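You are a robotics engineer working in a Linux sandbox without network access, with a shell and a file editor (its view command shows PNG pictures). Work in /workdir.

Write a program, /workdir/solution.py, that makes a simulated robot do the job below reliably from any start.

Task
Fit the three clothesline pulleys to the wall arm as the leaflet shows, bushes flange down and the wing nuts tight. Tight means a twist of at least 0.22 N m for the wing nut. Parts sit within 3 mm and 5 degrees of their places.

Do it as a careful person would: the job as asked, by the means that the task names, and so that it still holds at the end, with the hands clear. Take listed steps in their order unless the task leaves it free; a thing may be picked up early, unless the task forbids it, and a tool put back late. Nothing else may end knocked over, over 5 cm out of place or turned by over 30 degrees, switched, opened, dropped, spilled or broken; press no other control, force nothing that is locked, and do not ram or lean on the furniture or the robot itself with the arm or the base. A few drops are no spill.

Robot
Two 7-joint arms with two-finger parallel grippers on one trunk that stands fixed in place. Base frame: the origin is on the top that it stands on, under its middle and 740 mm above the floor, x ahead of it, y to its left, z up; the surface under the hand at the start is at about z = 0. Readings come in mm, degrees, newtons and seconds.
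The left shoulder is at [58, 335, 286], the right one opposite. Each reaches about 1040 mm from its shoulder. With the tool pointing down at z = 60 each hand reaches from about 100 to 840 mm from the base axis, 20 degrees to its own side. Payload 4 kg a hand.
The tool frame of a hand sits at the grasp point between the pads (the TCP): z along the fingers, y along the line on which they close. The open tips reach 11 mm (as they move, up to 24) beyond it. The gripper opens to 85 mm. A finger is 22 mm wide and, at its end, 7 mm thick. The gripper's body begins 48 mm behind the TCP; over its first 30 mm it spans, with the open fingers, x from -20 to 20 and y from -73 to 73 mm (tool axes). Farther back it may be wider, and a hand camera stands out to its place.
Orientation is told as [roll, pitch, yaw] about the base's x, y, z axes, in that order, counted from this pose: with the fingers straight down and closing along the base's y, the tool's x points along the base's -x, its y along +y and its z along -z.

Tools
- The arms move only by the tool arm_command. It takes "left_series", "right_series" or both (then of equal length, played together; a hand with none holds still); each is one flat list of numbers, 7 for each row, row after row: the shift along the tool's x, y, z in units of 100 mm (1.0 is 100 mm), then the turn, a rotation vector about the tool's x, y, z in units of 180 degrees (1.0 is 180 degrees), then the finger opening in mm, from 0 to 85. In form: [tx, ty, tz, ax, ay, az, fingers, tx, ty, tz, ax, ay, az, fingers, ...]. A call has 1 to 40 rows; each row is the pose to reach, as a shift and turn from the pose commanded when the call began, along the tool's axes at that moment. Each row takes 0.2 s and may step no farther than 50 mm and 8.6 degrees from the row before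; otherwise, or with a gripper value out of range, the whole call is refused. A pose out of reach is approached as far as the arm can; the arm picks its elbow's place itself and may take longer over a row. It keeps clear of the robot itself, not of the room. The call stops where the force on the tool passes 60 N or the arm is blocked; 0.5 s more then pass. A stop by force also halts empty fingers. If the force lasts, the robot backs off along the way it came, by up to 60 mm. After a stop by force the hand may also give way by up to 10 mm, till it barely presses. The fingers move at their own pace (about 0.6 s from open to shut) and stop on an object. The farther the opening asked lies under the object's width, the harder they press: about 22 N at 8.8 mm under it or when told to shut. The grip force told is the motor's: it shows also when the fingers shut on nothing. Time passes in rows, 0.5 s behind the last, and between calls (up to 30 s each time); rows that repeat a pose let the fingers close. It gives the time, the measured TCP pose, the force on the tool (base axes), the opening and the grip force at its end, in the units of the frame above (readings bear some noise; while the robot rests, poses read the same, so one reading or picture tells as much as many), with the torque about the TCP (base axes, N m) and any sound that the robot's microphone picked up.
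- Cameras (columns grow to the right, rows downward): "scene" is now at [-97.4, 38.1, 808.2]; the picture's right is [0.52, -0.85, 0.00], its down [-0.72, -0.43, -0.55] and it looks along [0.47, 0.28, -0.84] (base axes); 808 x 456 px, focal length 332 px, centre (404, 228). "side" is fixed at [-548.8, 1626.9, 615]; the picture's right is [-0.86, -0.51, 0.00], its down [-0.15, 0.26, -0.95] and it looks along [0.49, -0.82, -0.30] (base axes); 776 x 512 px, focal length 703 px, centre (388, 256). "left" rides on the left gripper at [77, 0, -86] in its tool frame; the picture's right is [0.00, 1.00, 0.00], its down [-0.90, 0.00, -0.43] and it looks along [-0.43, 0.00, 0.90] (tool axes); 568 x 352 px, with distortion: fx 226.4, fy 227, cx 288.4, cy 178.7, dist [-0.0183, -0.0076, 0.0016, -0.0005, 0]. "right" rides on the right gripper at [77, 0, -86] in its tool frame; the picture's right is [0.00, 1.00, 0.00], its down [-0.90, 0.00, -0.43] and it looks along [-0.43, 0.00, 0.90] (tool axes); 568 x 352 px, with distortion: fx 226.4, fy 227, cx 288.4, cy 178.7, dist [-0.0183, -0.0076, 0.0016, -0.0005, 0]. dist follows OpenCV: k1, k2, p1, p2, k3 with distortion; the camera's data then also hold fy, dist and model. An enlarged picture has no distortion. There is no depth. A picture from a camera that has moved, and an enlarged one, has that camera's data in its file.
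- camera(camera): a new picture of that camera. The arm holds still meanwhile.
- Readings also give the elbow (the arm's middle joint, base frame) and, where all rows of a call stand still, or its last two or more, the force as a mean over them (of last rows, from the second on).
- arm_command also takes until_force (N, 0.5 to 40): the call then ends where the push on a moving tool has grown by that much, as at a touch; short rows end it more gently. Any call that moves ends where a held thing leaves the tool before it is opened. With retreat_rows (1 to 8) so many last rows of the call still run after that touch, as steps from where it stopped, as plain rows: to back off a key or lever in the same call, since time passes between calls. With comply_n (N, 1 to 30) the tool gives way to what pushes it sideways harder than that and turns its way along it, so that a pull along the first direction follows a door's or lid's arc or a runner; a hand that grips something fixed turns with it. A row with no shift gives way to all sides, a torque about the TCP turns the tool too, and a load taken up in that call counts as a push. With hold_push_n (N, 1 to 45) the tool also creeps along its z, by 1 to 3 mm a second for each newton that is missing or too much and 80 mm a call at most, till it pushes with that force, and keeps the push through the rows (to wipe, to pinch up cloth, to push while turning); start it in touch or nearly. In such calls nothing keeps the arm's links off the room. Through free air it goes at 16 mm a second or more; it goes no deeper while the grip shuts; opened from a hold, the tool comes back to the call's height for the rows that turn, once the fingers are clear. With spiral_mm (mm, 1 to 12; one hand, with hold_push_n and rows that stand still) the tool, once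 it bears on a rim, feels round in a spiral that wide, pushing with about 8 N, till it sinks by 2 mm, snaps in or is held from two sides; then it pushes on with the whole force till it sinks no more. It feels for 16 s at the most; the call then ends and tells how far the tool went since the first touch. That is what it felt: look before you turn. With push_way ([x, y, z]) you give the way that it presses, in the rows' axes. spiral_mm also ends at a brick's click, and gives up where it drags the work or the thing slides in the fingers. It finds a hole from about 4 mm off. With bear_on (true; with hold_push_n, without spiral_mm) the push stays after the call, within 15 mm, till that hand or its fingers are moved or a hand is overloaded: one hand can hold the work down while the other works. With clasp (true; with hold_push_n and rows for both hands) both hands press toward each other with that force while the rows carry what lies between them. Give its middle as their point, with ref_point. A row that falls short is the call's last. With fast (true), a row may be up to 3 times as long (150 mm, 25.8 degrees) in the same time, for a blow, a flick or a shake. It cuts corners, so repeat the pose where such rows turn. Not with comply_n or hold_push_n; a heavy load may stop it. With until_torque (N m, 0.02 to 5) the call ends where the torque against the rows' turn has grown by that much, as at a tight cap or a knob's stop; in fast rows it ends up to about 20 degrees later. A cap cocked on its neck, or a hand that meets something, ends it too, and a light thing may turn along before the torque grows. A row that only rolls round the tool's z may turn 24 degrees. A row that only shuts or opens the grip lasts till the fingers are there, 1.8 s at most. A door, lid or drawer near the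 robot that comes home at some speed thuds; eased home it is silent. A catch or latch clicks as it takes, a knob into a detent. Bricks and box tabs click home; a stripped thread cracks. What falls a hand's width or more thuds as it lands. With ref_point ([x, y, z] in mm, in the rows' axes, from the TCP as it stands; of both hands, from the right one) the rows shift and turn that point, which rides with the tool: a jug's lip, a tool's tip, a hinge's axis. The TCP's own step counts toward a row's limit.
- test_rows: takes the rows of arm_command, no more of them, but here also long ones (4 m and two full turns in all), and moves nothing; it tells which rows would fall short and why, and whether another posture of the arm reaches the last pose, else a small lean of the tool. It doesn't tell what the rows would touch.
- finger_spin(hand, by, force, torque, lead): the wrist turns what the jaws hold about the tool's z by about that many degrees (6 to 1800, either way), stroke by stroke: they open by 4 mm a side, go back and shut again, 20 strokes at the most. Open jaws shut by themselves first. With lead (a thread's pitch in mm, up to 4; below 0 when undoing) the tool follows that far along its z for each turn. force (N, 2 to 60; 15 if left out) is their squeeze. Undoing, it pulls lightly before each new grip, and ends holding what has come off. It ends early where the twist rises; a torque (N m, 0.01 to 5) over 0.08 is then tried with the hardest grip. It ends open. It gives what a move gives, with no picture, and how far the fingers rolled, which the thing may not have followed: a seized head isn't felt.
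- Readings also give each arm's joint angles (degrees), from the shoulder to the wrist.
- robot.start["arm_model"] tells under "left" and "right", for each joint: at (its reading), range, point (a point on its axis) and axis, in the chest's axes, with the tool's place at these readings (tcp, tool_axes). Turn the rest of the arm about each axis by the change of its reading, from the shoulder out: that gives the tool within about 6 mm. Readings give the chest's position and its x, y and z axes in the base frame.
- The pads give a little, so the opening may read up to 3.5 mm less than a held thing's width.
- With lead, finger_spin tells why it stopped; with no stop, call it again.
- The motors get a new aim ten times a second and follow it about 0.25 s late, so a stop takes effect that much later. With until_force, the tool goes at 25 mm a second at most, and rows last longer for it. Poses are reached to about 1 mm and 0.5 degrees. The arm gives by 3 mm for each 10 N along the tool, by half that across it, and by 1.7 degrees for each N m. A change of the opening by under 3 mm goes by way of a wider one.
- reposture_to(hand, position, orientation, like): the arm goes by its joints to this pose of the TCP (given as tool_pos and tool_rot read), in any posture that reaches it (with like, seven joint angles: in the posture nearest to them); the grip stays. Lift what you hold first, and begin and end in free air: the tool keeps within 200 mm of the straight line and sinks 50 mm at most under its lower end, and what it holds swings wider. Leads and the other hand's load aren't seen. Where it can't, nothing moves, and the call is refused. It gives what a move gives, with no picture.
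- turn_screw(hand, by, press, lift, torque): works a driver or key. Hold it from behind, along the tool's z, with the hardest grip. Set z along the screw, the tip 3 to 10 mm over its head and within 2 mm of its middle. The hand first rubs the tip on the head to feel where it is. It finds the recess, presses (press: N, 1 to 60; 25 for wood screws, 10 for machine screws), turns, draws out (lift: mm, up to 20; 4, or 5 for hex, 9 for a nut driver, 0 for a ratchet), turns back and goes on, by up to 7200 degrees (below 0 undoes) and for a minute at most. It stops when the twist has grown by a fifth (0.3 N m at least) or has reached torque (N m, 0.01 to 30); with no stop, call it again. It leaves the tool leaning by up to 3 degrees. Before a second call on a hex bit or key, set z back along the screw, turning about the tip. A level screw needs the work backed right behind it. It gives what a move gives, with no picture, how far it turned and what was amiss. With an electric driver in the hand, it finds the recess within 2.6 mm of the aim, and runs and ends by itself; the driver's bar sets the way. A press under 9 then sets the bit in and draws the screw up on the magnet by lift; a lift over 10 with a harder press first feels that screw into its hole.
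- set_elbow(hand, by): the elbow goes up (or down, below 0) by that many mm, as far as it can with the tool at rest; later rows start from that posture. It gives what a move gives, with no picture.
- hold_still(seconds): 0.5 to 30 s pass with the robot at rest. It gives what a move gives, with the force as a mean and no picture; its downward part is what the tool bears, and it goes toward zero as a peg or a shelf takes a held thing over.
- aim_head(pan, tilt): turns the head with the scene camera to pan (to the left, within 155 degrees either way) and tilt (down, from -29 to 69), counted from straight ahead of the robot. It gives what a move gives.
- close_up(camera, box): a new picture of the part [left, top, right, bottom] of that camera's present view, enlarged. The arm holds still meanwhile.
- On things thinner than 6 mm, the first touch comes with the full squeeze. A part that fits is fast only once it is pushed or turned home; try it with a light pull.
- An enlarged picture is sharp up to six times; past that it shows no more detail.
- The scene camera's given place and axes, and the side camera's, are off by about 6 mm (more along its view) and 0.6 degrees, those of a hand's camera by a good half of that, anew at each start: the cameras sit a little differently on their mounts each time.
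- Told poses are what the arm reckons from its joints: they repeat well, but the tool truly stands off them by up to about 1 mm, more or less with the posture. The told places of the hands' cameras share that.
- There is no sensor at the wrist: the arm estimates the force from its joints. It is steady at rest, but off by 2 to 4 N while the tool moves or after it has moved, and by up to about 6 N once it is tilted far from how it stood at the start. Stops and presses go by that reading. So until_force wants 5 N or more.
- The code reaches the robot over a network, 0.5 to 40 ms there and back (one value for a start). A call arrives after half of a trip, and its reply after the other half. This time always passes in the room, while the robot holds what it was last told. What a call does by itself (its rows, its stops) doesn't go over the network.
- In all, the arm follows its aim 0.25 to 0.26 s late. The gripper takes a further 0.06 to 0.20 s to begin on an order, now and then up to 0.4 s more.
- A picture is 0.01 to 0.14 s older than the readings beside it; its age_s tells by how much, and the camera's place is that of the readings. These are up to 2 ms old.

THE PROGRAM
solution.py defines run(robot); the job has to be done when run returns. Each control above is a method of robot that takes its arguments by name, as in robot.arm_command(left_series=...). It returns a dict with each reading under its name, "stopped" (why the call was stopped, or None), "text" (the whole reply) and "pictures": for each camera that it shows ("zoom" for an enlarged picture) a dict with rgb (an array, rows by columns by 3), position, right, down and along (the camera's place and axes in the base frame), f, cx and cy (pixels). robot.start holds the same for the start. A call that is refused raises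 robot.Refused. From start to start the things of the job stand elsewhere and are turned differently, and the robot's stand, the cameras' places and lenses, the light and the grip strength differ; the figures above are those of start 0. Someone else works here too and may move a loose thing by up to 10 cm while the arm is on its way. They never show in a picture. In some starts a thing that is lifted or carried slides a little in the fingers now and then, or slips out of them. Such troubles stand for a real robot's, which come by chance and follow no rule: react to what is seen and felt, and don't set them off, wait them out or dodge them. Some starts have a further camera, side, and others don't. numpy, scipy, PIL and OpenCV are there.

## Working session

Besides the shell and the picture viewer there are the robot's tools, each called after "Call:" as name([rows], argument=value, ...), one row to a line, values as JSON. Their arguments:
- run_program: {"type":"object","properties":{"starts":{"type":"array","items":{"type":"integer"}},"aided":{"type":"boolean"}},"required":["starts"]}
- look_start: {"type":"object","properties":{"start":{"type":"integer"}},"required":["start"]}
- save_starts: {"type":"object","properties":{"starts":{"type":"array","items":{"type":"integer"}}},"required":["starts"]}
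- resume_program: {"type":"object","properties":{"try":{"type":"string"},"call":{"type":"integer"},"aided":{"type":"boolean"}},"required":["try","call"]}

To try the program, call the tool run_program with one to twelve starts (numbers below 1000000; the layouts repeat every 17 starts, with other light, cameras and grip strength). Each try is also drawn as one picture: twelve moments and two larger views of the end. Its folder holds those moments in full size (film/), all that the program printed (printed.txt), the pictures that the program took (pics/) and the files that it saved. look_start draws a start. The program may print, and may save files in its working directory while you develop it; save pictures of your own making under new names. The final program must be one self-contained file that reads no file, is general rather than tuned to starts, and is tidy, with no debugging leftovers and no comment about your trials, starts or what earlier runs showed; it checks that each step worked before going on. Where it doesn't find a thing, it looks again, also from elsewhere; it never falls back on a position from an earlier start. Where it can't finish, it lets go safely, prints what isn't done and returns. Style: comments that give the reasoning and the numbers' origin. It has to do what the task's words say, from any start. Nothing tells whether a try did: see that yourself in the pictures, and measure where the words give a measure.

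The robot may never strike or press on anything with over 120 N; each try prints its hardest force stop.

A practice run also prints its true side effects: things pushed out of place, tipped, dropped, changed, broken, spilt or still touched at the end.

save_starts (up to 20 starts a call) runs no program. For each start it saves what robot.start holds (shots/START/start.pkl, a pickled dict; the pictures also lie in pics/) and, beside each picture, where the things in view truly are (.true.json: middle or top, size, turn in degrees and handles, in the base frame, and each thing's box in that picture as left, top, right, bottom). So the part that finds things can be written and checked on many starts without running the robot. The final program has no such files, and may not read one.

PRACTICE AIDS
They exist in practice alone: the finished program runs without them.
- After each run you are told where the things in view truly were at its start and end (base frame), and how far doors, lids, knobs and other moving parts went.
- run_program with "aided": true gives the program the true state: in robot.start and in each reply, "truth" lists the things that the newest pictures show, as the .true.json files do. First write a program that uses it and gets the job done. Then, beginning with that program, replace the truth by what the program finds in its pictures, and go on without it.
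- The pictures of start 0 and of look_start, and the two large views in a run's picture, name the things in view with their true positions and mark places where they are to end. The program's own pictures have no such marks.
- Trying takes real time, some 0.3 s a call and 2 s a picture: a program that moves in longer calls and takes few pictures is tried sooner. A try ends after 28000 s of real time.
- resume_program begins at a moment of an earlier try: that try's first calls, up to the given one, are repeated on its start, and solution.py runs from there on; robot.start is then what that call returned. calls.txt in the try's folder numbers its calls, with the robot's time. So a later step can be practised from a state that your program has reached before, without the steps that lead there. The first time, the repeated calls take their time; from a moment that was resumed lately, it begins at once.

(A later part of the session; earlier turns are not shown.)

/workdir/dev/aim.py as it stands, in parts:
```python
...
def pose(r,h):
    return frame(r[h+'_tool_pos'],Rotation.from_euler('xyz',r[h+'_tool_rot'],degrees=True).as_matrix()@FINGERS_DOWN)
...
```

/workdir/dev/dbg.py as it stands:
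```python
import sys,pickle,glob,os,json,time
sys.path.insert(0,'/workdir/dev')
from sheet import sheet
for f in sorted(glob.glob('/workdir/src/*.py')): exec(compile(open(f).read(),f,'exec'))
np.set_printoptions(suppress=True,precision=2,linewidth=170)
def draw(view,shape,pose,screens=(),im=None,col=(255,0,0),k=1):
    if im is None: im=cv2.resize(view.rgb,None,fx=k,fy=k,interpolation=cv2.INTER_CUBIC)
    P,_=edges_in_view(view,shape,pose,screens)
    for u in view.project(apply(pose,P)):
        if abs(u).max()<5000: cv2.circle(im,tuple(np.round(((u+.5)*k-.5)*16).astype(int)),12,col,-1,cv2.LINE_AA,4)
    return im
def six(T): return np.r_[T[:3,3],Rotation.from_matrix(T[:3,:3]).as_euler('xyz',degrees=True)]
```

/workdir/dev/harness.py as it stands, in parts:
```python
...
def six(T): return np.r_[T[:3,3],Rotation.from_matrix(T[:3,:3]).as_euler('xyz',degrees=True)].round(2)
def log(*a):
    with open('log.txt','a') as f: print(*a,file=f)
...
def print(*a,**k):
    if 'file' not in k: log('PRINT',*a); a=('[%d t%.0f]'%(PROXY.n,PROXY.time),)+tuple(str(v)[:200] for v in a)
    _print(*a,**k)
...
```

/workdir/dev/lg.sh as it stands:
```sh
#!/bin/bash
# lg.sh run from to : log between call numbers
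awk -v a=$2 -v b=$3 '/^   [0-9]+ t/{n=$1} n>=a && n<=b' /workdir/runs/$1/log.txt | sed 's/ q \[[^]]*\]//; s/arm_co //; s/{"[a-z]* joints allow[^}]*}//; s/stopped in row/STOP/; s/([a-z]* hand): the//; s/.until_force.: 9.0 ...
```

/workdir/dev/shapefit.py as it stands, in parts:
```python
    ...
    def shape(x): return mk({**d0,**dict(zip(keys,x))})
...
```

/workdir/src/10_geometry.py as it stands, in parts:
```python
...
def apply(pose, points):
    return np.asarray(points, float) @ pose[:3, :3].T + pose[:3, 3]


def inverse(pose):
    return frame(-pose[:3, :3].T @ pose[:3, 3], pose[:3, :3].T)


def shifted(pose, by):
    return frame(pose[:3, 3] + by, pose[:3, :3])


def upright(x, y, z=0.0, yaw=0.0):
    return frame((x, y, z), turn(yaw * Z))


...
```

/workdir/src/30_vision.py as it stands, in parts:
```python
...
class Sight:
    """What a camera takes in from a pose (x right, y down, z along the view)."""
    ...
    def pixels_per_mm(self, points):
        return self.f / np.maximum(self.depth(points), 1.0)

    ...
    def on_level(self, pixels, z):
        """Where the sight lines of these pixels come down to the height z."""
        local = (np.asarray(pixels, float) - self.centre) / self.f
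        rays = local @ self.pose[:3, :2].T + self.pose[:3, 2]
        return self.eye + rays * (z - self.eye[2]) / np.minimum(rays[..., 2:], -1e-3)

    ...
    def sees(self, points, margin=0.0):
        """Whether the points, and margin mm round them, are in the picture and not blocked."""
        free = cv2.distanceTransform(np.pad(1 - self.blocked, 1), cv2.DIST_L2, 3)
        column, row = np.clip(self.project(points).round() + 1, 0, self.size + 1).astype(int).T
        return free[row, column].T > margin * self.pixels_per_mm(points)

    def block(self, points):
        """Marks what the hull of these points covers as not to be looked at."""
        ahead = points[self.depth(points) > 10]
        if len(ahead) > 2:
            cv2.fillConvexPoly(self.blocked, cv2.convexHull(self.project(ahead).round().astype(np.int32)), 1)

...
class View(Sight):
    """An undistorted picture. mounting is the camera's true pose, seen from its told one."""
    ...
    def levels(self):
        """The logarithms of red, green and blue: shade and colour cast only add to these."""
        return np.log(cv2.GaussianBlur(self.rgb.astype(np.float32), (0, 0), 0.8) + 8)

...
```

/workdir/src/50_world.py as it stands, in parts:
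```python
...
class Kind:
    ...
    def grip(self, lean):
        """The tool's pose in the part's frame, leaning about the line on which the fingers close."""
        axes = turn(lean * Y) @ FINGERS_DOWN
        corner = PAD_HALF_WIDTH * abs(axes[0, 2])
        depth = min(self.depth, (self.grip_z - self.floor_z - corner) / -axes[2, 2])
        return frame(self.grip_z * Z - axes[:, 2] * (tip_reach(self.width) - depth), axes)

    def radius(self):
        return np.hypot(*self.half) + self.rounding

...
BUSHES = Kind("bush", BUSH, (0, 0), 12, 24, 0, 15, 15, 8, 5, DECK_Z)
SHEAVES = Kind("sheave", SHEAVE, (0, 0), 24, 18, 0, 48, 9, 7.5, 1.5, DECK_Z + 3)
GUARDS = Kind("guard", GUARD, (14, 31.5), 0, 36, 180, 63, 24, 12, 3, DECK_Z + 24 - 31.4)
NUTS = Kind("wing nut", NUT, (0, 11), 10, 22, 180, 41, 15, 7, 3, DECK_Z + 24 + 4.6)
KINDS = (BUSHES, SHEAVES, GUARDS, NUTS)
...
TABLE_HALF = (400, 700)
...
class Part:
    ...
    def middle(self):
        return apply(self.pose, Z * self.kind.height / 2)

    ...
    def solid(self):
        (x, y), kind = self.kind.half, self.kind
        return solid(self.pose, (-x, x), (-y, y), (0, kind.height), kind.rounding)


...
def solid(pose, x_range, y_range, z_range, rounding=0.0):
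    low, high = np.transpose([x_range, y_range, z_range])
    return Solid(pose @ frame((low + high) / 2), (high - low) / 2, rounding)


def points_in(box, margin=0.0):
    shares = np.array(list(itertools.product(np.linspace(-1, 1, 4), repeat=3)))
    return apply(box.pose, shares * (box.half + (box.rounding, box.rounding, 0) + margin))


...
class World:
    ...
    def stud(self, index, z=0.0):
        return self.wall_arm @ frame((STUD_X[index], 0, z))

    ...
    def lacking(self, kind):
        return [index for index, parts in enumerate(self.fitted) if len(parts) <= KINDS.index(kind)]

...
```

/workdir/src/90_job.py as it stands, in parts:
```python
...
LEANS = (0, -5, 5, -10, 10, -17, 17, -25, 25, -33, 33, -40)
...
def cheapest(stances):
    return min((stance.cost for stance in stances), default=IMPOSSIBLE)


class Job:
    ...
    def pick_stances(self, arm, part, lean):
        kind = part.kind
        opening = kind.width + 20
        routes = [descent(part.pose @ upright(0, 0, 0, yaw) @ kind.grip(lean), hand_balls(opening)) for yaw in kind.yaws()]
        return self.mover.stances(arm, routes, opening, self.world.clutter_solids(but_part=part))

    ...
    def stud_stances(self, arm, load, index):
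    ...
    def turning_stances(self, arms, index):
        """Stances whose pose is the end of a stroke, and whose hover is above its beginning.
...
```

```bash
cd /workdir && ls -la --time-style=full-iso runs/015_start*/solution.py runs/015_start*/film.png | awk '{print $7,$9}'; dev/lg.sh 015_start9 60 72; dev/lg.sh 015_start9 115 121;  dev/lg.sh 015_start9 263 270; dev/lg.sh 015_start13 133 140
```

```text
00:00:00.000000000 runs/015_start0/film.png
13:59:20.350562236 runs/015_start0/solution.py
00:00:00.000000000 runs/015_start10/film.png
13:59:19.808614268 runs/015_start10/solution.py
00:00:00.000000000 runs/015_start13/film.png
13:59:47.592929771 runs/015_start13/solution.py
00:00:00.000000000 runs/015_start4/film.png
13:59:50.850720591 runs/015_start4/solution.py
00:00:00.000000000 runs/015_start5/film.png
13:59:19.477518441 runs/015_start5/solution.py
00:00:00.000000000 runs/015_start9/film.png
13:59:20.130037858 runs/015_start9/solution.py
 60 t100 l 7 [284.0,52.1,119.8] [0.0,-0.4,45.0] F [0.0,0.2,0.9] T -0.08 op 29.4 
 locate flanged bush 0.82 [284.5 51.7 16. -0.2 0. 45. ] moved [ 0.4 -0.3 0. ] true [284.0,53.0] z16.0 yaw -146.0 tilt 0 0.1s
STEP at call 62 real 142 cpu 20 [0,0,1] [array([-3.1,0.1,-0.1]),array([0.,0.,0.])] loose 11
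SEARCH bush
PLAN bush
 plan -> (bush[379. 163. 0. 0.],1,(left,0),(left,0)) 1.5s
PICK left bush[379. 163. 0. 0.] 0
 63 t103 l 1 [284.1,51.9,119.8] [0.0,-0.4,45.0] F [0.1,1.4,-0.5] T -0.1 op 35.6 
TRAVEL stance(left [ 379. 163. 31. -180. 0. -120.] q[ 28. 23. -0. 118. 0. 39. 92.] cost 0.0)
 64 t105 repost l 0 [379.4,163.2,118.6] [0.0,0.0,59.9] F [-2.0,0.0,0.2] T 0.03 op 35.6 
SCAN left
 locate flanged bush 0.78 [379.5 160. -0.1 -0. -0.1 0.1] moved [-0.3 -2.1 -0.1] true [379.0,161.0] z0.0 yaw -3.0 tilt 0 0.1s
 identify -> bush[380. 160. 0. 0.] 0.1s
 68 t111 l 19 {f} [379.0,159.5,30.9] [0.0,-0.1,59.9] F [-0.5,0.7,-0.1] T 0.04 op 35.6 
 69 t112 l 1 [378.9,159.6,30.8] [0.0,-0.1,59.9] F [-1.1,0.6,-0.3] T 0.06 op 0.0 
PRINT Trying anew: the fingers did not close on the bush.
 70 t113 l 1 [378.9,159.6,30.8] [0.0,-0.1,59.9] F [-1.4,0.8,-0.2] T 0.08 op 14.9 
 71 t115 l 8 [378.4,159.8,120.0] [0.0,-0.1,59.9] F [-0.7,-0.3,-2.3] T 0.01 op 14.9 
STEP at call 71 real 161 cpu 21 [0,0,1] [array([-3.1,0.1,-0.1]),array([0.,0.,0.])] loose 11
SEARCH bush
PLAN bush
 plan -> (bush[380. 160. 0. 0.],1,(left,0),(left,0)) 1.4s
PICK left bush[380. 160. 0. 0.] 0
 72 t118 l 1 [378.7,159.9,119.9] [0.0,-0.1,59.9] F [-1.0,1.0,-1.5] T 0.01 op 34.7 
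TRAVEL stance(left [380. 160. 31. 180. 0. -90.] q[ 28. 23. -0. 118. 0. 39. 62.] cost 0.0)
 115 t186 r 8 [135.5,254.4,126.7] [-0.1,-9.9,165.0] F [1.2,-1.0,1.0] T -0.19 op 14.3 
MOUNT right 0
TRAVEL stance(right [288. 261. 47. 180. 10. -30.] q[ 68. 53. 0. 57. -11. 69. -95.] cost 5.5)
MAKE_ROOM left stance(right [288. 261. 47. 180. 10. -30.] q[ 68. 53. 0. 57. -11. 69. -95.] cost 5.5)
 116 t188 repost l 0 [422.2,499.7,219.6] [0.2,0.1,-155.1] F [-3.1,-0.2,-0.5] T 0.04 op 30.1 
 make_room -> (arr(7,),arr(7,)) 0.0s
 117 t189 repost r 0 [248.8,283.6,126.4] [-0.1,-10.2,149.8] F [2.2,-0.3,0.9] T -0.11 op 14.3 
 locate wall arm 0.88 [286.3 180.6 -0.1 -0. -0. -90.5] moved [ 1.1 0.7 -0.1] true [285.0,181.0] z0.0 yaw -91.0 tilt 0 0.1s
 locate stud 0.45 [287. 262.8 0. -0. 0. -90.5] moved [ 0. -0.3 0. ] true [285.0,181.0] z0.0 yaw -91.0 tilt 0 0.1s
PRINT Trying anew: the wall arm is not where it was.
STEP at call 120 real 279 cpu 27 [0,1,1] [array([-3.1,0.1,-0.1]),array([ 3.3,-0.2,1.8])] loose 9
MEASURE_WALL_ARM
TRAVEL stance(right [ 240. -116. 380. 180. 0. -10.] q[ 50. -5. -0. 98. -0. 87. -60.] cost 0.0)
 121 t196 repost r 0 [240.2,-115.7,379.7] [0.1,-0.2,169.8] F [0.4,0.9,-0.9] T -0.04 op 14.3 
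 locate line guard 0.78 [131.8 53.3 -0.2 -0.1 0.1 63.9] moved [ 1.6 3. -0.2] true [132.0,55.0] z0.0 yaw 64.0 tilt 0 0.3s
 identify -> guard[132. 53. 0. 64.] 0.3s
 264 t424 l 17 {f} [131.4,53.1,29.4] [-0.1,0.0,-116.1] F [-0.9,1.9,-0.1] T 0.01 op 83.1 
 265 t426 l 1 [131.4,53.1,29.6] [-0.1,-0.1,-116.1] F [-1.2,1.4,0.4] T 0.08 op 63.2 
 266 t428 l 8 [131.9,53.9,125.8] [-0.1,0.0,-116.1] F [-2.2,-0.9,-2.1] T -0.02 op 63.2 
MOUNT left 2
TRAVEL stance(left [ 285. 52. 39. -180. 0. -90.] q[ 46. 18. 0. 124. -0. 37. 44.] cost 0.0)
 267 t434 repost l 0 [219.5,66.7,125.8] [-0.3,-0.1,156.2] F [0.0,0.5,-0.2] T -0.09 op 0.0 stopped held thing left the tool; the commanded pose is now the measured one {'h
PRINT Trying anew: the guard has left the left hand.
 268 t435 l 1 [219.4,66.7,125.9] [-0.3,-0.1,156.7] F [0.2,-0.3,1.0] T -0.09 op 14.9 
STEP at call 268 real 658 cpu 40 [2,3,2] [array([-3.1,0.1,-0.1]),array([ 3.3,-0.2,1.8])] loose 4
SEARCH guard
TRAVEL stance(left [336. 1. 380. 180. 0. 10.] q[ 50. 16. 0. 74. -0. 90. -60.] cost 0.0)
 269 t440 repost l 0 [336.1,1.2,380.5] [0.1,0.2,-170.3] F [-1.0,-0.2,-2.3] T -0.06 op 14.9 
SCAN left
 locate pulley sheave 0.87 [414.9 308.6 0.1 -0. -0.1 -0. ] moved [0.4 0.2 0.1] true [414.0,308.0] z0.0 yaw -105.0 tilt 0 0.1s
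 locate wing nut 0.33 [412.8 307.6 0.5 0. 0. 63.3] moved [-1.7 -0.8 0.5] true [386.0,-86.0] z0.0 yaw 145.0 tilt 0 0.3s
 identify -> sheave[415. 309. 0. 0.] 0.4s
 135 t210 l 20 {f} [415.4,308.3,22.0] [0.0,0.2,-150.0] F [-0.6,0.6,-0.6] T 0.14 op 68.0 
 136 t212 l 1 [415.2,308.2,22.4] [0.0,0.2,-150.0] F [-0.1,0.6,-0.7] T 0.1 op 47.2 
 137 t215 l 10 [414.2,308.3,133.7] [0.0,0.3,-150.0] F [0.7,1.1,-1.5] T 0.13 op 47.2 
MOUNT left 1
TRAVEL stance(left [285. 108. 42. 180. 0. -89.] q[ 38. 13. 0. 130. -0. 37. 51.] cost 2.2)
 138 t218 repost l 0 [334.7,189.5,134.3] [-0.2,-0.1,128.8] F [0.0,0.6,0.1] T 0.16 op 0.0 stopped held thing left the tool; the commanded pose is now the measured one {'he
PRINT Trying anew: the sheave has left the left hand.
 139 t219 l 1 [334.9,189.7,134.2] [-0.2,-0.1,128.9] F [-0.8,-0.2,-1.4] T 0.1 op 14.8 
STEP at call 139 real 342 cpu 31 [1,1,1] [array([1.9,0.6,0.7]),array([-1.7,2.4,-2.4])] loose 8
SEARCH sheave
TRAVEL stance(left [ 240. 116. 380. -180. 0. -170.] q[ 50. -5. -0. 98. -0. 87. 120.] cost 0.0)
 140 t227 repost l 0 [240.4,115.4,380.3] [-0.2,-0.1,10.2] F [0.0,-0.5,0.0] T 0.06 op 14.8 
SCAN left
```

```bash
cd /workdir && cat > dev/moves.py <<'EOF'
# list unexplained moves of loose things, and slides in hand, from the truth of an aided run
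import sys,json,numpy as np
for f in sys.argv[1:]:
    last={}
    print('==',f)
    for line in open(f+'/calls.jsonl'):
        c=json.loads(line); r=c['r']
        for k in r:
            if not k.startswith(('left_','right_','left ','right ','chest','head','truth','stopped','time_s')): print(c['n'],k,str(r[k])[:100])
        if r.get('truth') and c['n']<12 and not last: print(r['truth'][1]); last=1
EOF
python3 dev/moves.py runs/015_start9 runs/015_start13 | cut -c1-400 | head -20; grep -h "locate" runs/015_start*/log.txt | grep -v "wall arm\|stud" | awk '{print}' | grep "z9[0-9]\|z10[0-9]\|z8[0-9]" | grep -v "tilt [012] " | cut -c1-170 | head -20
```

```text
== runs/015_start9
{'name': 'flanged bush', 'centre': [433.0, 467.0, 12.0], 'size': [24.0, 24.0, 24.0], 'yaw': -101.0, 'tilt': 0, 'foot_top_z': [0.0, 24.0]}
4 1.00 times; it has an f, cx and cy of its own 
6 1.00 times; it has an f, cx and cy of its own 
8 1.00 times; it has an f, cx and cy of its own 
11 0.89 times; it has an f, cx and cy of its own 
15 0.89 times; it has an f, cx and cy of its own 
18 0.89 times; it has an f, cx and cy of its own 
19 4.63 times; it has an f, cx and cy of its own 
20 5.96 times; it has an f, cx and cy of its own 
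21 5.95 times; it has an f, cx and cy of its own 
22 5.36 times; it has an f, cx and cy of its own 
23 5.80 times; it has an f, cx and cy of its own 
24 5.80 times; it has an f, cx and cy of its own 
25 5.74 times; it has an f, cx and cy of its own 
26 5.28 times; it has an f, cx and cy of its own 
27 5.78 times; it has an f, cx and cy of its own 
28 5.80 times; it has an f, cx and cy of its own 
29 5.49 times; it has an f, cx and cy of its own 
30 5.96 times; it has an f, cx and cy of its own 
  locate pulley sheave 0.14 [283.6  98.5 111.1   0.3   0.   89.4] moved [-0.5 -0.   0. ] true [283.0, 98.0] z99.0 yaw 67.0 tilt 3 0.1s
  locate pulley sheave 0.69 [282.5  96.5 100.5   2.3  -0.   88.9] moved [ -1.6  -2.  -10.6] true [283.0, 98.0] z99.0 yaw 67.0 tilt 3 0.2sException ignored on flushing sys.stdout:
BrokenPipeError: [Errno 32] Broken pipe
```

```bash
cd /workdir && cat dev/sheet.py; ls runs/015_start4/pics | head -8; ls runs/015_start4/pics | wc -l; cat > dev/scans.py <<'EOF'
from dbg import *
NAMES={'bush':'flanged bush','sheave':'pulley sheave','guard':'line guard','wing nut':'wing nut'}
def records(path):
    out=[]
    with open(path,'rb') as f:
        while True:
            try: out.append(pickle.load(f))
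            except EOFError: return out
def picture(folder,n):
    j=json.load(open(f'{folder}/pics/{n:03d}_zoom.json')); j['rgb']=cv2.imread(f'{folder}/pics/{n:03d}_zoom.png')[...,::-1].copy(); return j
def view_of(folder,rec):
    v=View(picture(folder,rec['n']),rec['mounting']); v.blocked=cv2.imdecode(rec['blocked'],0); return v
def all_scans(pattern='runs/015_*'):
    return [(f,r) for f in sorted(glob.glob(pattern)) for r in records(f+'/scans.pkl')]
if __name__=='__main__':
    S=all_scans(); print(len(S))
    ims=[]
    for f in sorted({f for f,_ in S}):
        rs=[r for g,r in S if g==f]
        print(f,len(rs),[r['n'] for r in rs][:20])
        ims.append(view_of(f,rs[0]).rgb)
    cv2.imwrite('tmp/scans.png',np.vstack([np.hstack(ims[k:k+2]) for k in range(0,6,2)])[...,::-1])
EOF
python3 dev/scans.py
```

```text
import sys,cv2,numpy as np
def sheet(ims,out,cols=3,w=None,labels=None):
    H=max(i.shape[0] for i in ims); W=max(i.shape[1] for i in ims)
    if w:
        ims=[cv2.resize(i,(w,int(i.shape[0]*w/i.shape[1])),interpolation=cv2.INTER_AREA) for i in ims]
        H=max(i.shape[0] for i in ims); W=w
    rows=-(-len(ims)//cols); g=np.zeros((rows*H,cols*W,3),np.uint8)
    for k,i in enumerate(ims):
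        r,c=divmod(k,cols); i=np.ascontiguousarray(i).copy()
        cv2.putText(i,str(labels[k] if labels else k),(4,16),0,0.55,(255,255,0),1,cv2.LINE_AA)
        g[r*H:r*H+i.shape[0],c*W:c*W+i.shape[1]]=i
    cv2.imwrite(out,g[...,::-1])
000_left.json
000_left.png
000_right.json
000_right.png
000_scene.json
000_scene.png
000_side.json
000_side.png
238
191
runs/015_start0 14 [19, 44, 78, 100, 120, 143, 163, 183, 203, 224, 228, 249, 396, 551]Traceback (most recent call last):
  File "/workdir/dev/scans.py", line 21, in <module>
    ims.append(view_of(f,rs[0]).rgb)
               ~~~~~~~^^^^^^^^^
  File "/workdir/dev/scans.py", line 12, in view_of
    v=View(picture(folder,rec['n']),rec['mounting']); v.blocked=cv2.imdecode(rec['blocked'],0); return v
           ~~~~~~~^^^^^^^^^^^^^^^^^
  File "/workdir/dev/scans.py", line 10, in picture
    j=json.load(open(f'{folder}/pics/{n:03d}_zoom.json')); j['rgb']=cv2.imread(f'{folder}/pics/{n:03d}_zoom.png')[...,::-1].copy(); return j
                ~~~~^^^^^^^^^^^^^^^^^^^^^^^^^^^^^^^^^^^^
FileNotFoundError: [Errno 2] No such file or directory: 'runs/015_start0/pics/019_zoom.json'
```

```bash
cd /workdir && ls runs/015_start0/pics | grep json | tr '\n' ' ' | cut -c1-600; echo; head -22 runs/015_start0/calls.txt | cut -c1-120; du -sh runs; df -h . | tail -1; cat runs/015_start0/pics/005_zoom.json | head -40 | tr -d ' \n'
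```

```text
000_left.json 000_right.json 000_scene.json 000_side.json 004_zoom.json 007_zoom.json 009_zoom.json 013_zoom.json 020_zoom.json 024_zoom.json 025_zoom.json 026_zoom.json 027_zoom.json 028_zoom.json 029_zoom.json 030_zoom.json 031_zoom.json 032_zoom.json 033_zoom.json 034_zoom.json 035_zoom.json 039_zoom.json 042_zoom.json 046_zoom.json 052_zoom.json 053_zoom.json 062_zoom.json 063_zoom.json 065_zoom.json 073_zoom.json 078_zoom.json 082_zoom.json 085_zoom.json 094_zoom.json 095_zoom.json 096_zoom.json 103_zoom.json 104_zoom.json 105_zoom.json 114_zoom.json 120_zoom.json 121_zoom.json 128_zoom.j

1 1.3 s arm_command
2 2.6 s arm_command
3 4.2 s aim_head
4 4.2 s close_up
5 6.5 s aim_head
6 6.5 s close_up
7 8.1 s aim_head
8 8.1 s close_up
9 15.8 s reposture_to
10 16.8 s hold_still
11 16.8 s close_up
12 24.1 s reposture_to
13 28.4 s reposture_to
14 30.4 s reposture_to
15 31.4 s hold_still
16 31.4 s close_up
17 40.3 s reposture_to
18 41.3 s hold_still
19 41.4 s close_up
20 41.4 s close_up
21 41.8 s close_up
22 42.2 s close_up
462M	runs
/dev/vda        252G  2.1G   80G   3% /cat: runs/015_start0/pics/005_zoom.json: No such file or directory
```

```bash
cd /workdir && for s in 0 4 5 9 10 13; do echo $s $(grep -c close_up runs/015_start$s/calls.txt) $(ls runs/015_start$s/pics | grep -c zoom.png); done; cat runs/015_start0/pics/013_zoom.json | tr -d ' \n'; ls runs/015_start0/pics | grep zoom.png | tail -3
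```

```text
0 154 154
4 115 115
5 146 146
9 95 95
10 143 143
13 243 243
{"position":[521.4,39.2,465.5],"right":[-0.5699,0.8217,0.0044],"down":[0.7424,0.5127,0.4313],"along":[0.3521,0.2491,-0.9022],"f":200.6,"cx":289.1,"cy":180.6,"age_s":0.032}734_zoom.png
742_zoom.png
750_zoom.png
```

```bash
cd /workdir && python3 - <<'EOF'
import re
s=open('dev/scans.py').read()
s=s.replace('''    j=json.load(open(f'{folder}/pics/{n:03d}_zoom.json')); j['rgb']=cv2.imread(f'{folder}/pics/{n:03d}_zoom.png')[...,::-1].copy(); return j''','''    calls=[int(l.split()[0]) for l in open(folder+'/calls.txt') if 'close_up' in l]
    files=sorted(glob.glob(folder+'/pics/*_zoom.png'),key=lambda p:int(os.path.basename(p).split('_')[0]))
    p=files[len(files)-len(calls)+calls.index(n)] if len(files)<=len(calls) else files[calls.index(n)]
    j=json.load(open(p[:-3]+'json')); j['rgb']=cv2.imread(p)[...,::-1].copy(); return j''')
open('dev/scans.py','w').write(s)
EOF
python3 dev/scans.py | cut -c1-100
```

```text
191
runs/015_start0 14 [19, 44, 78, 100, 120, 143, 163, 183, 203, 224, 228, 249, 396, 551]
runs/015_start10 13 [17, 44, 78, 98, 120, 141, 162, 184, 206, 245, 268, 272, 451]
runs/015_start13 117 [19, 32, 36, 55, 88, 110, 133, 142, 148, 151, 155, 159, 165, 171, 176, 180, 183
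runs/015_start4 12 [19, 47, 81, 102, 122, 142, 163, 186, 207, 249, 271, 279]
runs/015_start5 18 [17, 31, 49, 70, 91, 98, 107, 114, 136, 159, 182, 205, 227, 248, 273, 302, 489, 6
runs/015_start9 17 [18, 46, 66, 75, 79, 111, 126, 138, 159, 180, 203, 210, 221, 242, 262, 271, 277]
```

View /workdir/tmp/scans.png

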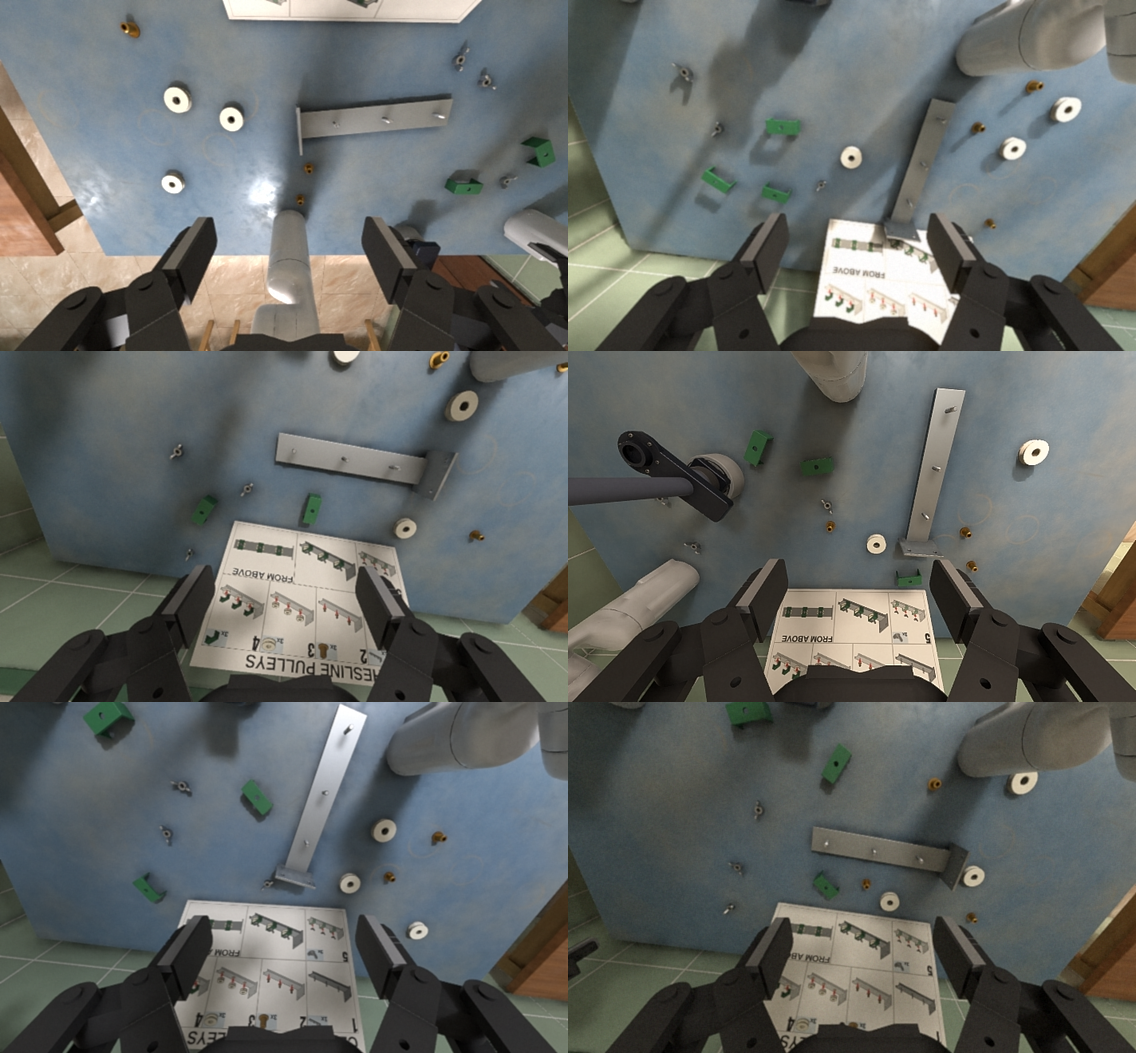

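```bash
cd /workdir && cat > dev/det1.py <<'EOF'
from scans import *
S=all_scans()
def feats(v):
    L=v.levels()
    # background: median on a shrunk picture
    small=cv2.resize(v.rgb,None,fx=.25,fy=.25,interpolation=cv2.INTER_AREA)
    bg=np.log(cv2.resize(cv2.medianBlur(small,21),v.rgb.shape[1::-1],interpolation=cv2.INTER_LINEAR).astype(np.float32)+8)
    d=L-bg
    red=d@(1,-1,0); blue=d@(-.5,-.5,1)
    g=np.log(v.rgb.astype(np.float32).mean(2)+8)
    fine=np.abs(cv2.GaussianBlur(g,(0,0),.8)-cv2.GaussianBlur(g,(0,0),2.0))
    return red,blue,d.mean(2),cv2.GaussianBlur(fine,(0,0),2)
rows=[]
for f in ['runs/015_start10','runs/015_start9','runs/015_start0']:
    v=view_of(f,[r for g,r in S if g==f][0])
    red,blue,lum,fine=feats(v)
    im=[np.clip(128+red*300,0,255),np.clip(128+blue*300,0,255),np.clip(fine*3000,0,255)]
    rows.append(np.hstack([np.where(v.blocked,i*.4,i) for i in im]))
cv2.imwrite('tmp/f.png',cv2.resize(np.vstack(rows),None,fx=.85,fy=.85,interpolation=cv2.INTER_AREA))
EOF
python3 dev/det1.py
```

```text
[ WARN:0@0.343] global loadsave.cpp:1063 imwrite_ Unsupported depth image for selected encoder is fallbacked to CV_8U.
```

View /workdir/tmp/f.png

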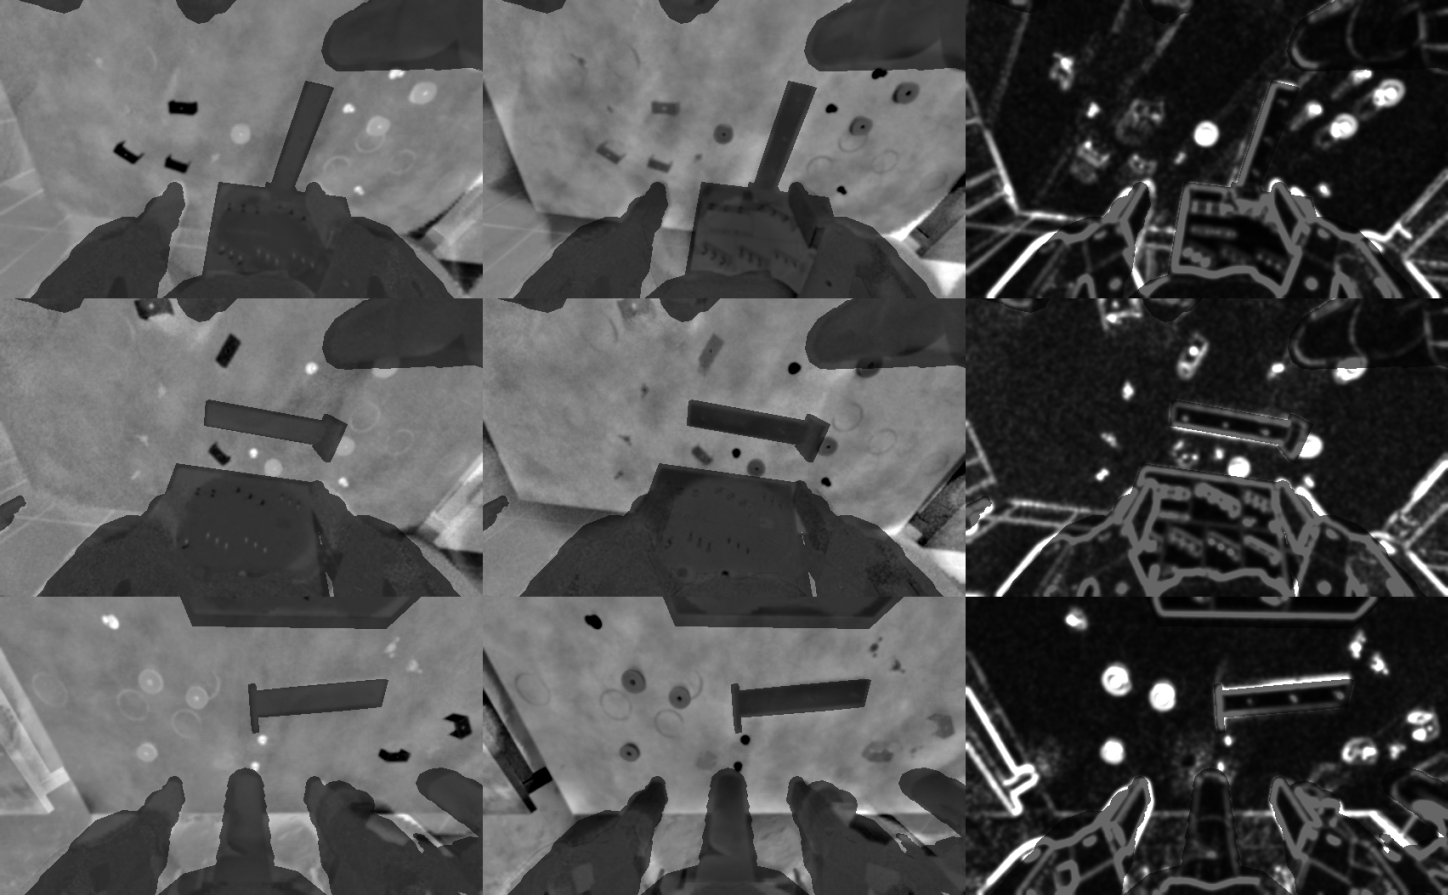

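```bash
cd /workdir && cat > dev/det2.py <<'EOF'
from scans import *
S=all_scans()
S=[s for k,s in enumerate(S) if 'start13' not in s[0] or k%6==0]
def signs(view,table):
    rows,columns=np.indices(view.blocked.shape)
    ground=apply(inverse(table),view.on_level(np.dstack([columns,rows]),0))
    on_table=np.all(np.abs(ground[...,:2])<np.add(TABLE_HALF,25),-1)&(view.blocked==0)
    filled=np.where(on_table[...,None],view.rgb,np.median(view.rgb[on_table],0)).astype(np.uint8)
    bg=cv2.resize(cv2.medianBlur(cv2.resize(filled,None,fx=1/6,fy=1/6,interpolation=cv2.INTER_AREA),21),tuple(view.size))
    d=view.levels()-np.log(bg+8.)
    g=view.levels().mean(2)
    fine=cv2.GaussianBlur(np.abs(g-cv2.GaussianBlur(g,(0,0),2.0)),(0,0),1.5)
    return {GUARDS:d@(-1,1,0),BUSHES:d@(1,0,-1),SHEAVES:d@(1,0,0),NUTS:fine},on_table
st={k:{j:[] for j in KINDS} for k in KINDS}; bgs={k:[] for k in KINDS}; noise=[]
for f,r in S:
    v=view_of(f,r); sg,on=signs(v,r['table'])
    parts=[Part(k,upright(*t['centre'][:2],t['foot_top_z'][0],t['yaw']+90*(k is NUTS))) for t in r['truth'] for k in KINDS if NAMES[k.name]==t['name']]
    for p in parts:
        if p.pose[2,3]<1 and v.sees(p.middle(),p.kind.radius()+3) and v.pixels_per_mm(p.middle())>.38:
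            s=Sight(v.pose,v.f,v.centre,v.size); s.block(points_in(p.solid(),-2))
            for k in KINDS: st[k][p.kind].append(np.percentile(sg[k][s.blocked>0],85))
    for p in parts: v.block(points_in(p.solid(),4))
    free=cv2.erode(np.uint8(on&(v.blocked==0)),np.ones((9,9)))>0
    rows,columns=np.indices(v.blocked.shape); gr=v.on_level(np.dstack([columns,rows]),0)
    free&=np.all(np.abs(apply(inverse(r['table']),gr)[...,:2])<np.subtract(TABLE_HALF,40),-1)&(v.pixels_per_mm(gr)>.38)
    for k in KINDS: bgs[k].append(np.percentile(sg[k][free],[50,99,99.9]))
for k in KINDS:
    print('sign',k.name,'bg median of(50,99,99.9)',np.median(bgs[k],0).round(3),'90%',np.percentile(bgs[k],90,0).round(3))
    for j in KINDS: print('    on',j.name,len(st[k][j]),np.percentile(st[k][j],[0,5,50,95,100]).round(3))
EOF
sed -i 's/precision=2/precision=3/' dev/dbg.py; python3 dev/det2.py
```

```text
sign bush bg median of(50,99,99.9) [0.005 0.129 0.185] 90% [0.012 0.177 0.296]
    on bush 34 [0.486 0.816 1.218 1.417 1.466]
    on sheave 55 [0.192 0.241 0.328 0.407 0.449]
    on guard 47 [-0.015  0.006  0.049  0.114  0.141]
    on wing nut 74 [0.046 0.091 0.151 0.232 0.274]
sign sheave bg median of(50,99,99.9) [0.006 0.256 0.388] 90% [0.017 0.408 0.592]
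    on bush 34 [-0.33  -0.183  0.098  0.591  0.727]
    on sheave 55 [0.369 0.428 0.668 0.776 0.824]
    on guard 47 [-0.525 -0.469 -0.292  0.014  0.063]
    on wing nut 74 [-0.128 -0.041  0.076  0.307  0.528]
sign guard bg median of(50,99,99.9) [-0.003  0.046  0.063] 90% [0.002 0.06  0.08 ]
    on bush 34 [-0.164 -0.126 -0.045  0.002  0.012]
    on sheave 55 [-0.146 -0.136 -0.099 -0.053 -0.023]
    on guard 47 [0.158 0.241 0.397 0.49  0.522]
    on wing nut 74 [-0.053 -0.038  0.006  0.034  0.057]
sign wing nut bg median of(50,99,99.9) [0.004 0.025 0.108] 90% [0.007 0.07  0.207]
    on bush 34 [0.113 0.128 0.182 0.265 0.279]
    on sheave 55 [0.084 0.087 0.12  0.174 0.19 ]
    on guard 47 [0.023 0.032 0.071 0.157 0.186]
    on wing nut 74 [0.063 0.08  0.14  0.237 0.27 ]
```

```bash
cd /workdir && cat dev/fake.py dev/lay.py && cat > dev/load.py <<'EOF'
from scans import *
class Still:
    class Refused(Exception): pass
    def __init__(s,start): s.start=start
def load(folder,n):
    """The job as it stood at the last STEP at or before call n, with the readings of call n."""
    k=int(folder.split('start')[-1]); start=pickle.load(open(f'shots/{k%17}/start.pkl','rb'))
    m,st=[r for r in records(folder+'/states.pkl') if r[0]<=n][-1]
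    job=Job(Still(start))
    for line in open(folder+'/calls.jsonl'):
        c=json.loads(line)
        if c['n']<=n: job.arms[0].link.readings.update(c['r'])
    up=lambda p:p and Part(KINDS[p[0]],p[1])
    vars(job.world).update(st['world']); job.world.loose=[up(p) for p in st['loose']]; job.world.fitted=[[up(p) for p in f] for f in st['fitted']]
    job.tight=st['tight']
    for a,s in zip(job.arms,st['arms']):
        a.camera.mounting,a.camera.calibrated,a.fingers,a.load=s[0],s[1],s[2],up(s[3]); a.aim=a.pose()
    return job
EOF
for s in 4 5 13; do grep -B3 "PRINT.*no free way" runs/015_start$s/log.txt | grep "MAKE_ROOM" | sort | uniq -c | sort -rn | head -4; done; dev/lg.sh 015_start4 468 473 | head -12;  dev/lg.sh 015_start5 93 95 | head
```

```text
__name__='x'
exec(open('/workdir/dev/lay.py').read())
class Fake:
    class Refused(Exception): pass
    def __init__(s,k):
        s.start=pickle.load(open(f'/workdir/shots/{k}/start.pkl','rb')); s.r={a:b for a,b in s.start.items() if a!='pictures'}; s.t=0; s.n=0; s.width=0; s.sw={}
    def T(s,h): return frame(s.r[h+'_tool_pos'],Rotation.from_euler('xyz',s.r[h+'_tool_rot'],degrees=True).as_matrix()@FINGERS_DOWN)
    def set(s,h,T,q):
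        s.r[h+'_tool_pos']=T[:3,3]; s.r[h+'_tool_rot']=Rotation.from_matrix(T[:3,:3]@FINGERS_DOWN).as_euler('xyz',degrees=True); s.r[h+'_joint angles']=q; s.r[h+'_elbow']=arm_at(h,q[None])[0][0]
    def hold_still(s,seconds): s.t+=seconds; return s.r
    def reposture_to(s,hand,position,orientation,like):
        q=np.array(like); s.t+=.7+abs(q-s.r[hand+'_joint angles']).max()/20; s.n+=1; s.set(hand,arm_at(hand,q[None])[1][0],q); return s.r
    def arm_command(s,**k):
        h='left' if 'left_series' in k else 'right'; rows=np.array(k[h+'_series']).reshape(-1,7); assert len(rows)<=40; l=rows[-1]; s.t+=.5+.2*len(rows)
        T=s.T(h)@frame(l[:3]*100,turn(l[3:6]*180)); Q=np.vstack([joints_for(h,T[None],w) for w in(0,-30,30)])
        q0=np.array(s.r[h+'_joint angles']); s.set(h,T,Q[abs(Q-q0)[:,:6].max(1).argmin()]); s.r[h+'_opening']=max(l[6],s.width-1); return s.r
def dry(k,verbose=False):
    rb=Fake(k); job=Job(rb); w=job.world; T=things(k); out=[]
    w.loose=[part_of(t) for t in T if t['name'] in NAMES]
    for p in w.loose:
        if not p.kind.period: p.pose=upright(*p.pose[:2,3])
    w.wall_arm=arm_of([t for t in T if t['name']=='wall arm'][0]); w.leaflet=leaf_of([t for t in T if t['name']=='leaflet'][0]); w.doubt=HAND_ERROR; w.wall_arm_sure=True
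    sv=job.survey; v=sv.block_robot(View(rb.start['pictures']['scene'])); w.table=find_table([v])[1]
    for a in job.arms: a.camera.calibrated=True; a.move(shifted(a.aim,Z*(372-a.aim[2,3])))
    keep=[]
    def scan(arm):
        if keep and keep[0] not in w.loose: w.loose.append(keep[0])
    sv.scan=scan; sv.refit_wall_arm=lambda *a:None; sv.refit_load=lambda *a:None; sv.refit_on_stud=lambda arm,i,part,*a:part
    pick=job.pick
    def p2(arm,part,lean):
        keep[:]=[part]; rb.width=part.kind.width; pick(arm,part,lean); keep[:]=[]; out.append('%s%s%s'%(part.kind.name[0],arm.hand[0].upper(),lean or ''))
    job.pick=p2
    pd=job.put_down
    def p3(*a): pd(*a); out[-1]+='>'
    job.put_down=p3
    pk=job.mover.make_room
    def p4(*a): out.append('.'); return pk(*a)
    job.mover.make_room=p4
    def tighten(i):
        rb.width=0; st=min(job.turning_stances(job.arms,i),key=job.mover.effort); job.mover.travel(st); job.tight.add(i); out.append('T%s%d(%.0f)'%(st.arm.hand[0].upper(),180-tilt(st.pose),st.cost))
    job.tighten=tighten
    t=time.time(); job.work(); print(k,'robot %.0f s, %d repost, cpu %.0f'%(rb.t,rb.n,time.time()-t),' '.join(out),flush=True); return job
for k in (map(int,sys.argv[1:]) if sys.argv[1:] else range(17)): dry(k)
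exec(open('/workdir/dev/dbg.py').read())
def things(k):
    out={}
    for f in glob.glob(f'/workdir/shots/{k}/pics/000_*.true.json'):
        for t in json.load(open(f))['things']: out[(t['name'],tuple(t['centre']))]=t
    return list(out.values())
NAMES={'flanged bush':BUSHES,'pulley sheave':SHEAVES,'line guard':GUARDS,'wing nut':NUTS}
def part_of(t):
    k=NAMES[t['name']]; return Part(k,upright(t['centre'][0],t['centre'][1],t['foot_top_z'][0],t['yaw']+(90 if k is NUTS else 0)))
def arm_of(t): return upright(t['centre'][0],t['centre'][1],0,t['yaw'])@frame((22.5,0,0))
def leaf_of(t): return upright(t['centre'][0],t['centre'][1],0,t['yaw']+90)@frame((-96,0,0))
if __name__=='__main__':
    ims=[]
    for k in range(17):
        im=np.full((300,420,3),255,np.uint8); px=lambda p:(int(250-p[1]/4),int(250-p[0]/4))
        T=things(k); n=0
        for t in T:
            if t['name'] in NAMES:
                n+=1
                cv2.circle(im,px(t['centre']),{'f':3,'p':6,'l':7,'w':4}[t['name'][0]],{'f':(255,120,0),'p':(150,150,150),'l':(0,150,0),'w':(0,0,255)}[t['name'][0]],-1)
            if t['name']=='wall arm':
                W=arm_of(t); cv2.line(im,px(apply(W,[-185,0,0])),px(apply(W,[140,0,0])),(200,200,200),12); cv2.line(im,px(apply(W,[-185,-45,0])),px(apply(W,[-185,45,0])),(0,0,0),2)
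                for x in STUD_X: cv2.circle(im,px(apply(W,[x,0,0])),2,(0,0,0),-1)
            if t['name']=='leaflet':
                L=leaf_of(t); cv2.polylines(im,[np.array([px(apply(L,p)) for p in([0,-210,0],[0,210,0],[193,210,0],[193,-210,0])])],True,(0,0,0),1)
        for h in SHOULDERS: cv2.circle(im,px(SHOULDERS[h]),12,(255,0,0),1); cv2.circle(im,px(SHOULDERS[h]),60,(255,200,200),1); cv2.circle(im,px(SHOULDERS[h]),180,(255,200,200),1)
        cv2.circle(im,px([0,0]),12,(0,0,0),1); ims.append(im); print(k,n,[t['name'] for t in T if t['name'] not in NAMES and t['name'] not in('wall arm','leaflet')])
    sheet(ims,'/workdir/tmp/a.png',5,w=330)
     22 MAKE_ROOM left stance(right [ -77. -144.   30. -180.   -5.  -79.] q[ 70.  28. -71. 136.  35.  43. 113.] cost 5.2)
      1 MAKE_ROOM right stance(left [ -49.  195.   31.  180.   33. -150.] q[139.  26.  -0. 125.   7.  61.   6.] cost 0.0)
      1 MAKE_ROOM right stance(left [-182.  190.  380.  180.    0.  -30.] q[ 150.   -5.   -0.   98.   -0.   87. -120.] cost 0.0)
      1 MAKE_ROOM left stance(right [-442.  -40.  380. -180.    0. -150.] q[150.  41.  -0.  32.   0. 106.  60.] cost 0.0)
      1 MAKE_ROOM left stance(right [-312. -115.  380. -180.    0. -150.] q[150.  16.  -0.  74.   0.  90.  60.] cost 0.0)
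      1 MAKE_ROOM left stance(right [-312. -115.  380.  180.    0.   30.] q[ 150.   16.   -0.   74.    0.   90. -120.] cost 0.0)
 468 t724 r 1 [388.1,268.2,72.2] [0.1,0.0,-160.7] F [0.1,0.3,-0.4] T 0.51 op 17.2 
 469 t725 r 1 [388.1,268.7,72.2] [-0.1,0.0,-163.8] F [-0.4,-1.4,0.1] T 0.53 op 17.2 
 470 t726 r 1 [387.6,268.7,72.2] [0.1,0.0,-166.5] F [-0.9,-0.4,1.6] T 0.66 op 17.2 
 471 t727 r 1 [388.8,268.5,71.7] [-0.2,-0.1,-167.5] F [-2.4,-1.1,-0.4] T 0.12 op 32.3 
 472 t728 r 4 [388.3,268.3,119.3] [-0.3,0.0,-167.5] F [-2.6,0.3,-0.1] T -0.07 op 32.3 
STEP at call 472 real 1137 cpu 50 [4,3,3] [array([-2.3,-2.5,1.9]),array([-1.2,5.8,1. ])] loose 2
SEARCH wing nut
PLAN wing nut
 plan -> (wing nut[ -76. -145. 0. -79.],1,(right,5),(right,5)) 0.4s
PICK right wing nut[ -76. -145. 0. -79.] 5
 473 t729 r 1 [388.1,268.4,119.0] [-0.3,-0.1,-167.5] F [-1.8,-0.7,0.9] T -0.08 op 61.1 
TRAVEL stance(right [ -77. -144. 30. -180. -5. -79.] q[ 70. 28. -71. 136. 35. 43. 113.] cost 5.2)
 93 t133 l 20 {f} [63.6,445.4,30.6] [-0.1,-33.2,-104.7] F [-1.0,0.6,0.1] T 0.03 op 35.5 
 94 t134 l 1 [63.5,445.3,30.4] [-0.1,-33.2,-104.7] F [-1.6,0.7,0.0] T 0.06 op 14.8 
 95 t136 l 9 [63.9,445.2,127.4] [-0.2,-33.2,-104.7] F [-1.3,0.6,-1.1] T -0.04 op 14.8 
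PUT_DOWN left (right,0)
TRAVEL stance(left [ -49. 195. 31. 180. 33. -150.] q[139. 26. -0. 125. 7. 61. 6.] cost 0.0)
MAKE_ROOM right stance(left [ -49. 195. 31. 180. 33. -150.] q[139. 26. -0. 125. 7. 61. 6.] cost 0.0)
PRINT Trying anew: there is no free way for the left arm.
STEP at call 95 real 223 cpu 43 [1,1,0] [array([3.6,1.6,2.9]),array([0.,0.,0.])] loose 9
PUT_DOWN left
TRAVEL stance(left [ 83. 450. 31. 180. 33. 75.] q[-77. 23. 0. 133. 1. 57. 1.] cost 0.0)
```

```bash
cd /workdir && cat > dev/t13.py <<'EOF'
from load import *
job=load('runs/015_start10',628); w=job.world
print(six(w.wall_arm),[(p.kind.name,six(p.pose)) for p in w.loose],w.lacking(NUTS))
for arm in job.arms:
    print(arm.hand,[cheapest(job.pick_stances(arm,w.loose[0],l)) for l in LEANS[:5]],[cheapest(job.stud_stances(arm,Part(NUTS,inverse(NUTS.grip(l))),w.lacking(NUTS)[0])) for l in LEANS[:9]])
job=load('runs/015_start5',677); w=job.world
print(six(w.wall_arm),[six(w.stud(i))[:2] for i in range(3)])
W=w.wall_arm
for d in ([0,0],[10,0],[20,0],[30,0],[0,-10],[0,-20],[0,-30],[20,-20],[0,15]):
    w.wall_arm=shifted(W,np.r_[d,0]); print(d,[round(cheapest(job.turning_stances([a],2))) for a in job.arms])
EOF
python3 dev/t13.py
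```

```text
[276.037 316.695  -0.208   0.      0.    173.677] [('wing nut', array([405.221,  53.614,   0.   ,   0.   ,   0.   ,  57.614]))] [2]
left [np.float64(0.0), np.float64(0.0), np.float64(0.0), np.float64(0.0), np.float64(0.0)] [10000.0, 10000.0, 10000.0, 10000.0, 10000.0, 10000.0, 10000.0, 10000.0, 10000.0]
right [np.float64(0.0), np.float64(0.0), np.float64(0.0), np.float64(0.0), np.float64(0.0)] [10000.0, 10000.0, 10000.0, 10000.0, 10000.0, 10000.0, 10000.0, 10000.0, 10000.0]
[166.346 183.156   0.      0.      0.    170.096] [array([269.781, 165.096]), array([166.346, 183.156]), array([ 62.911, 201.216])]
[0, 0] [10000, 10000]
[10, 0] [10000, 10000]
[20, 0] [10000, 10000]
[30, 0] [10000, 55]
[0, -10] [10000, 51]
[0, -20] [10000, 30]
[0, -30] [10000, 17]
[20, -20] [10000, 29]
[0, 15] [10000, 10000]
```

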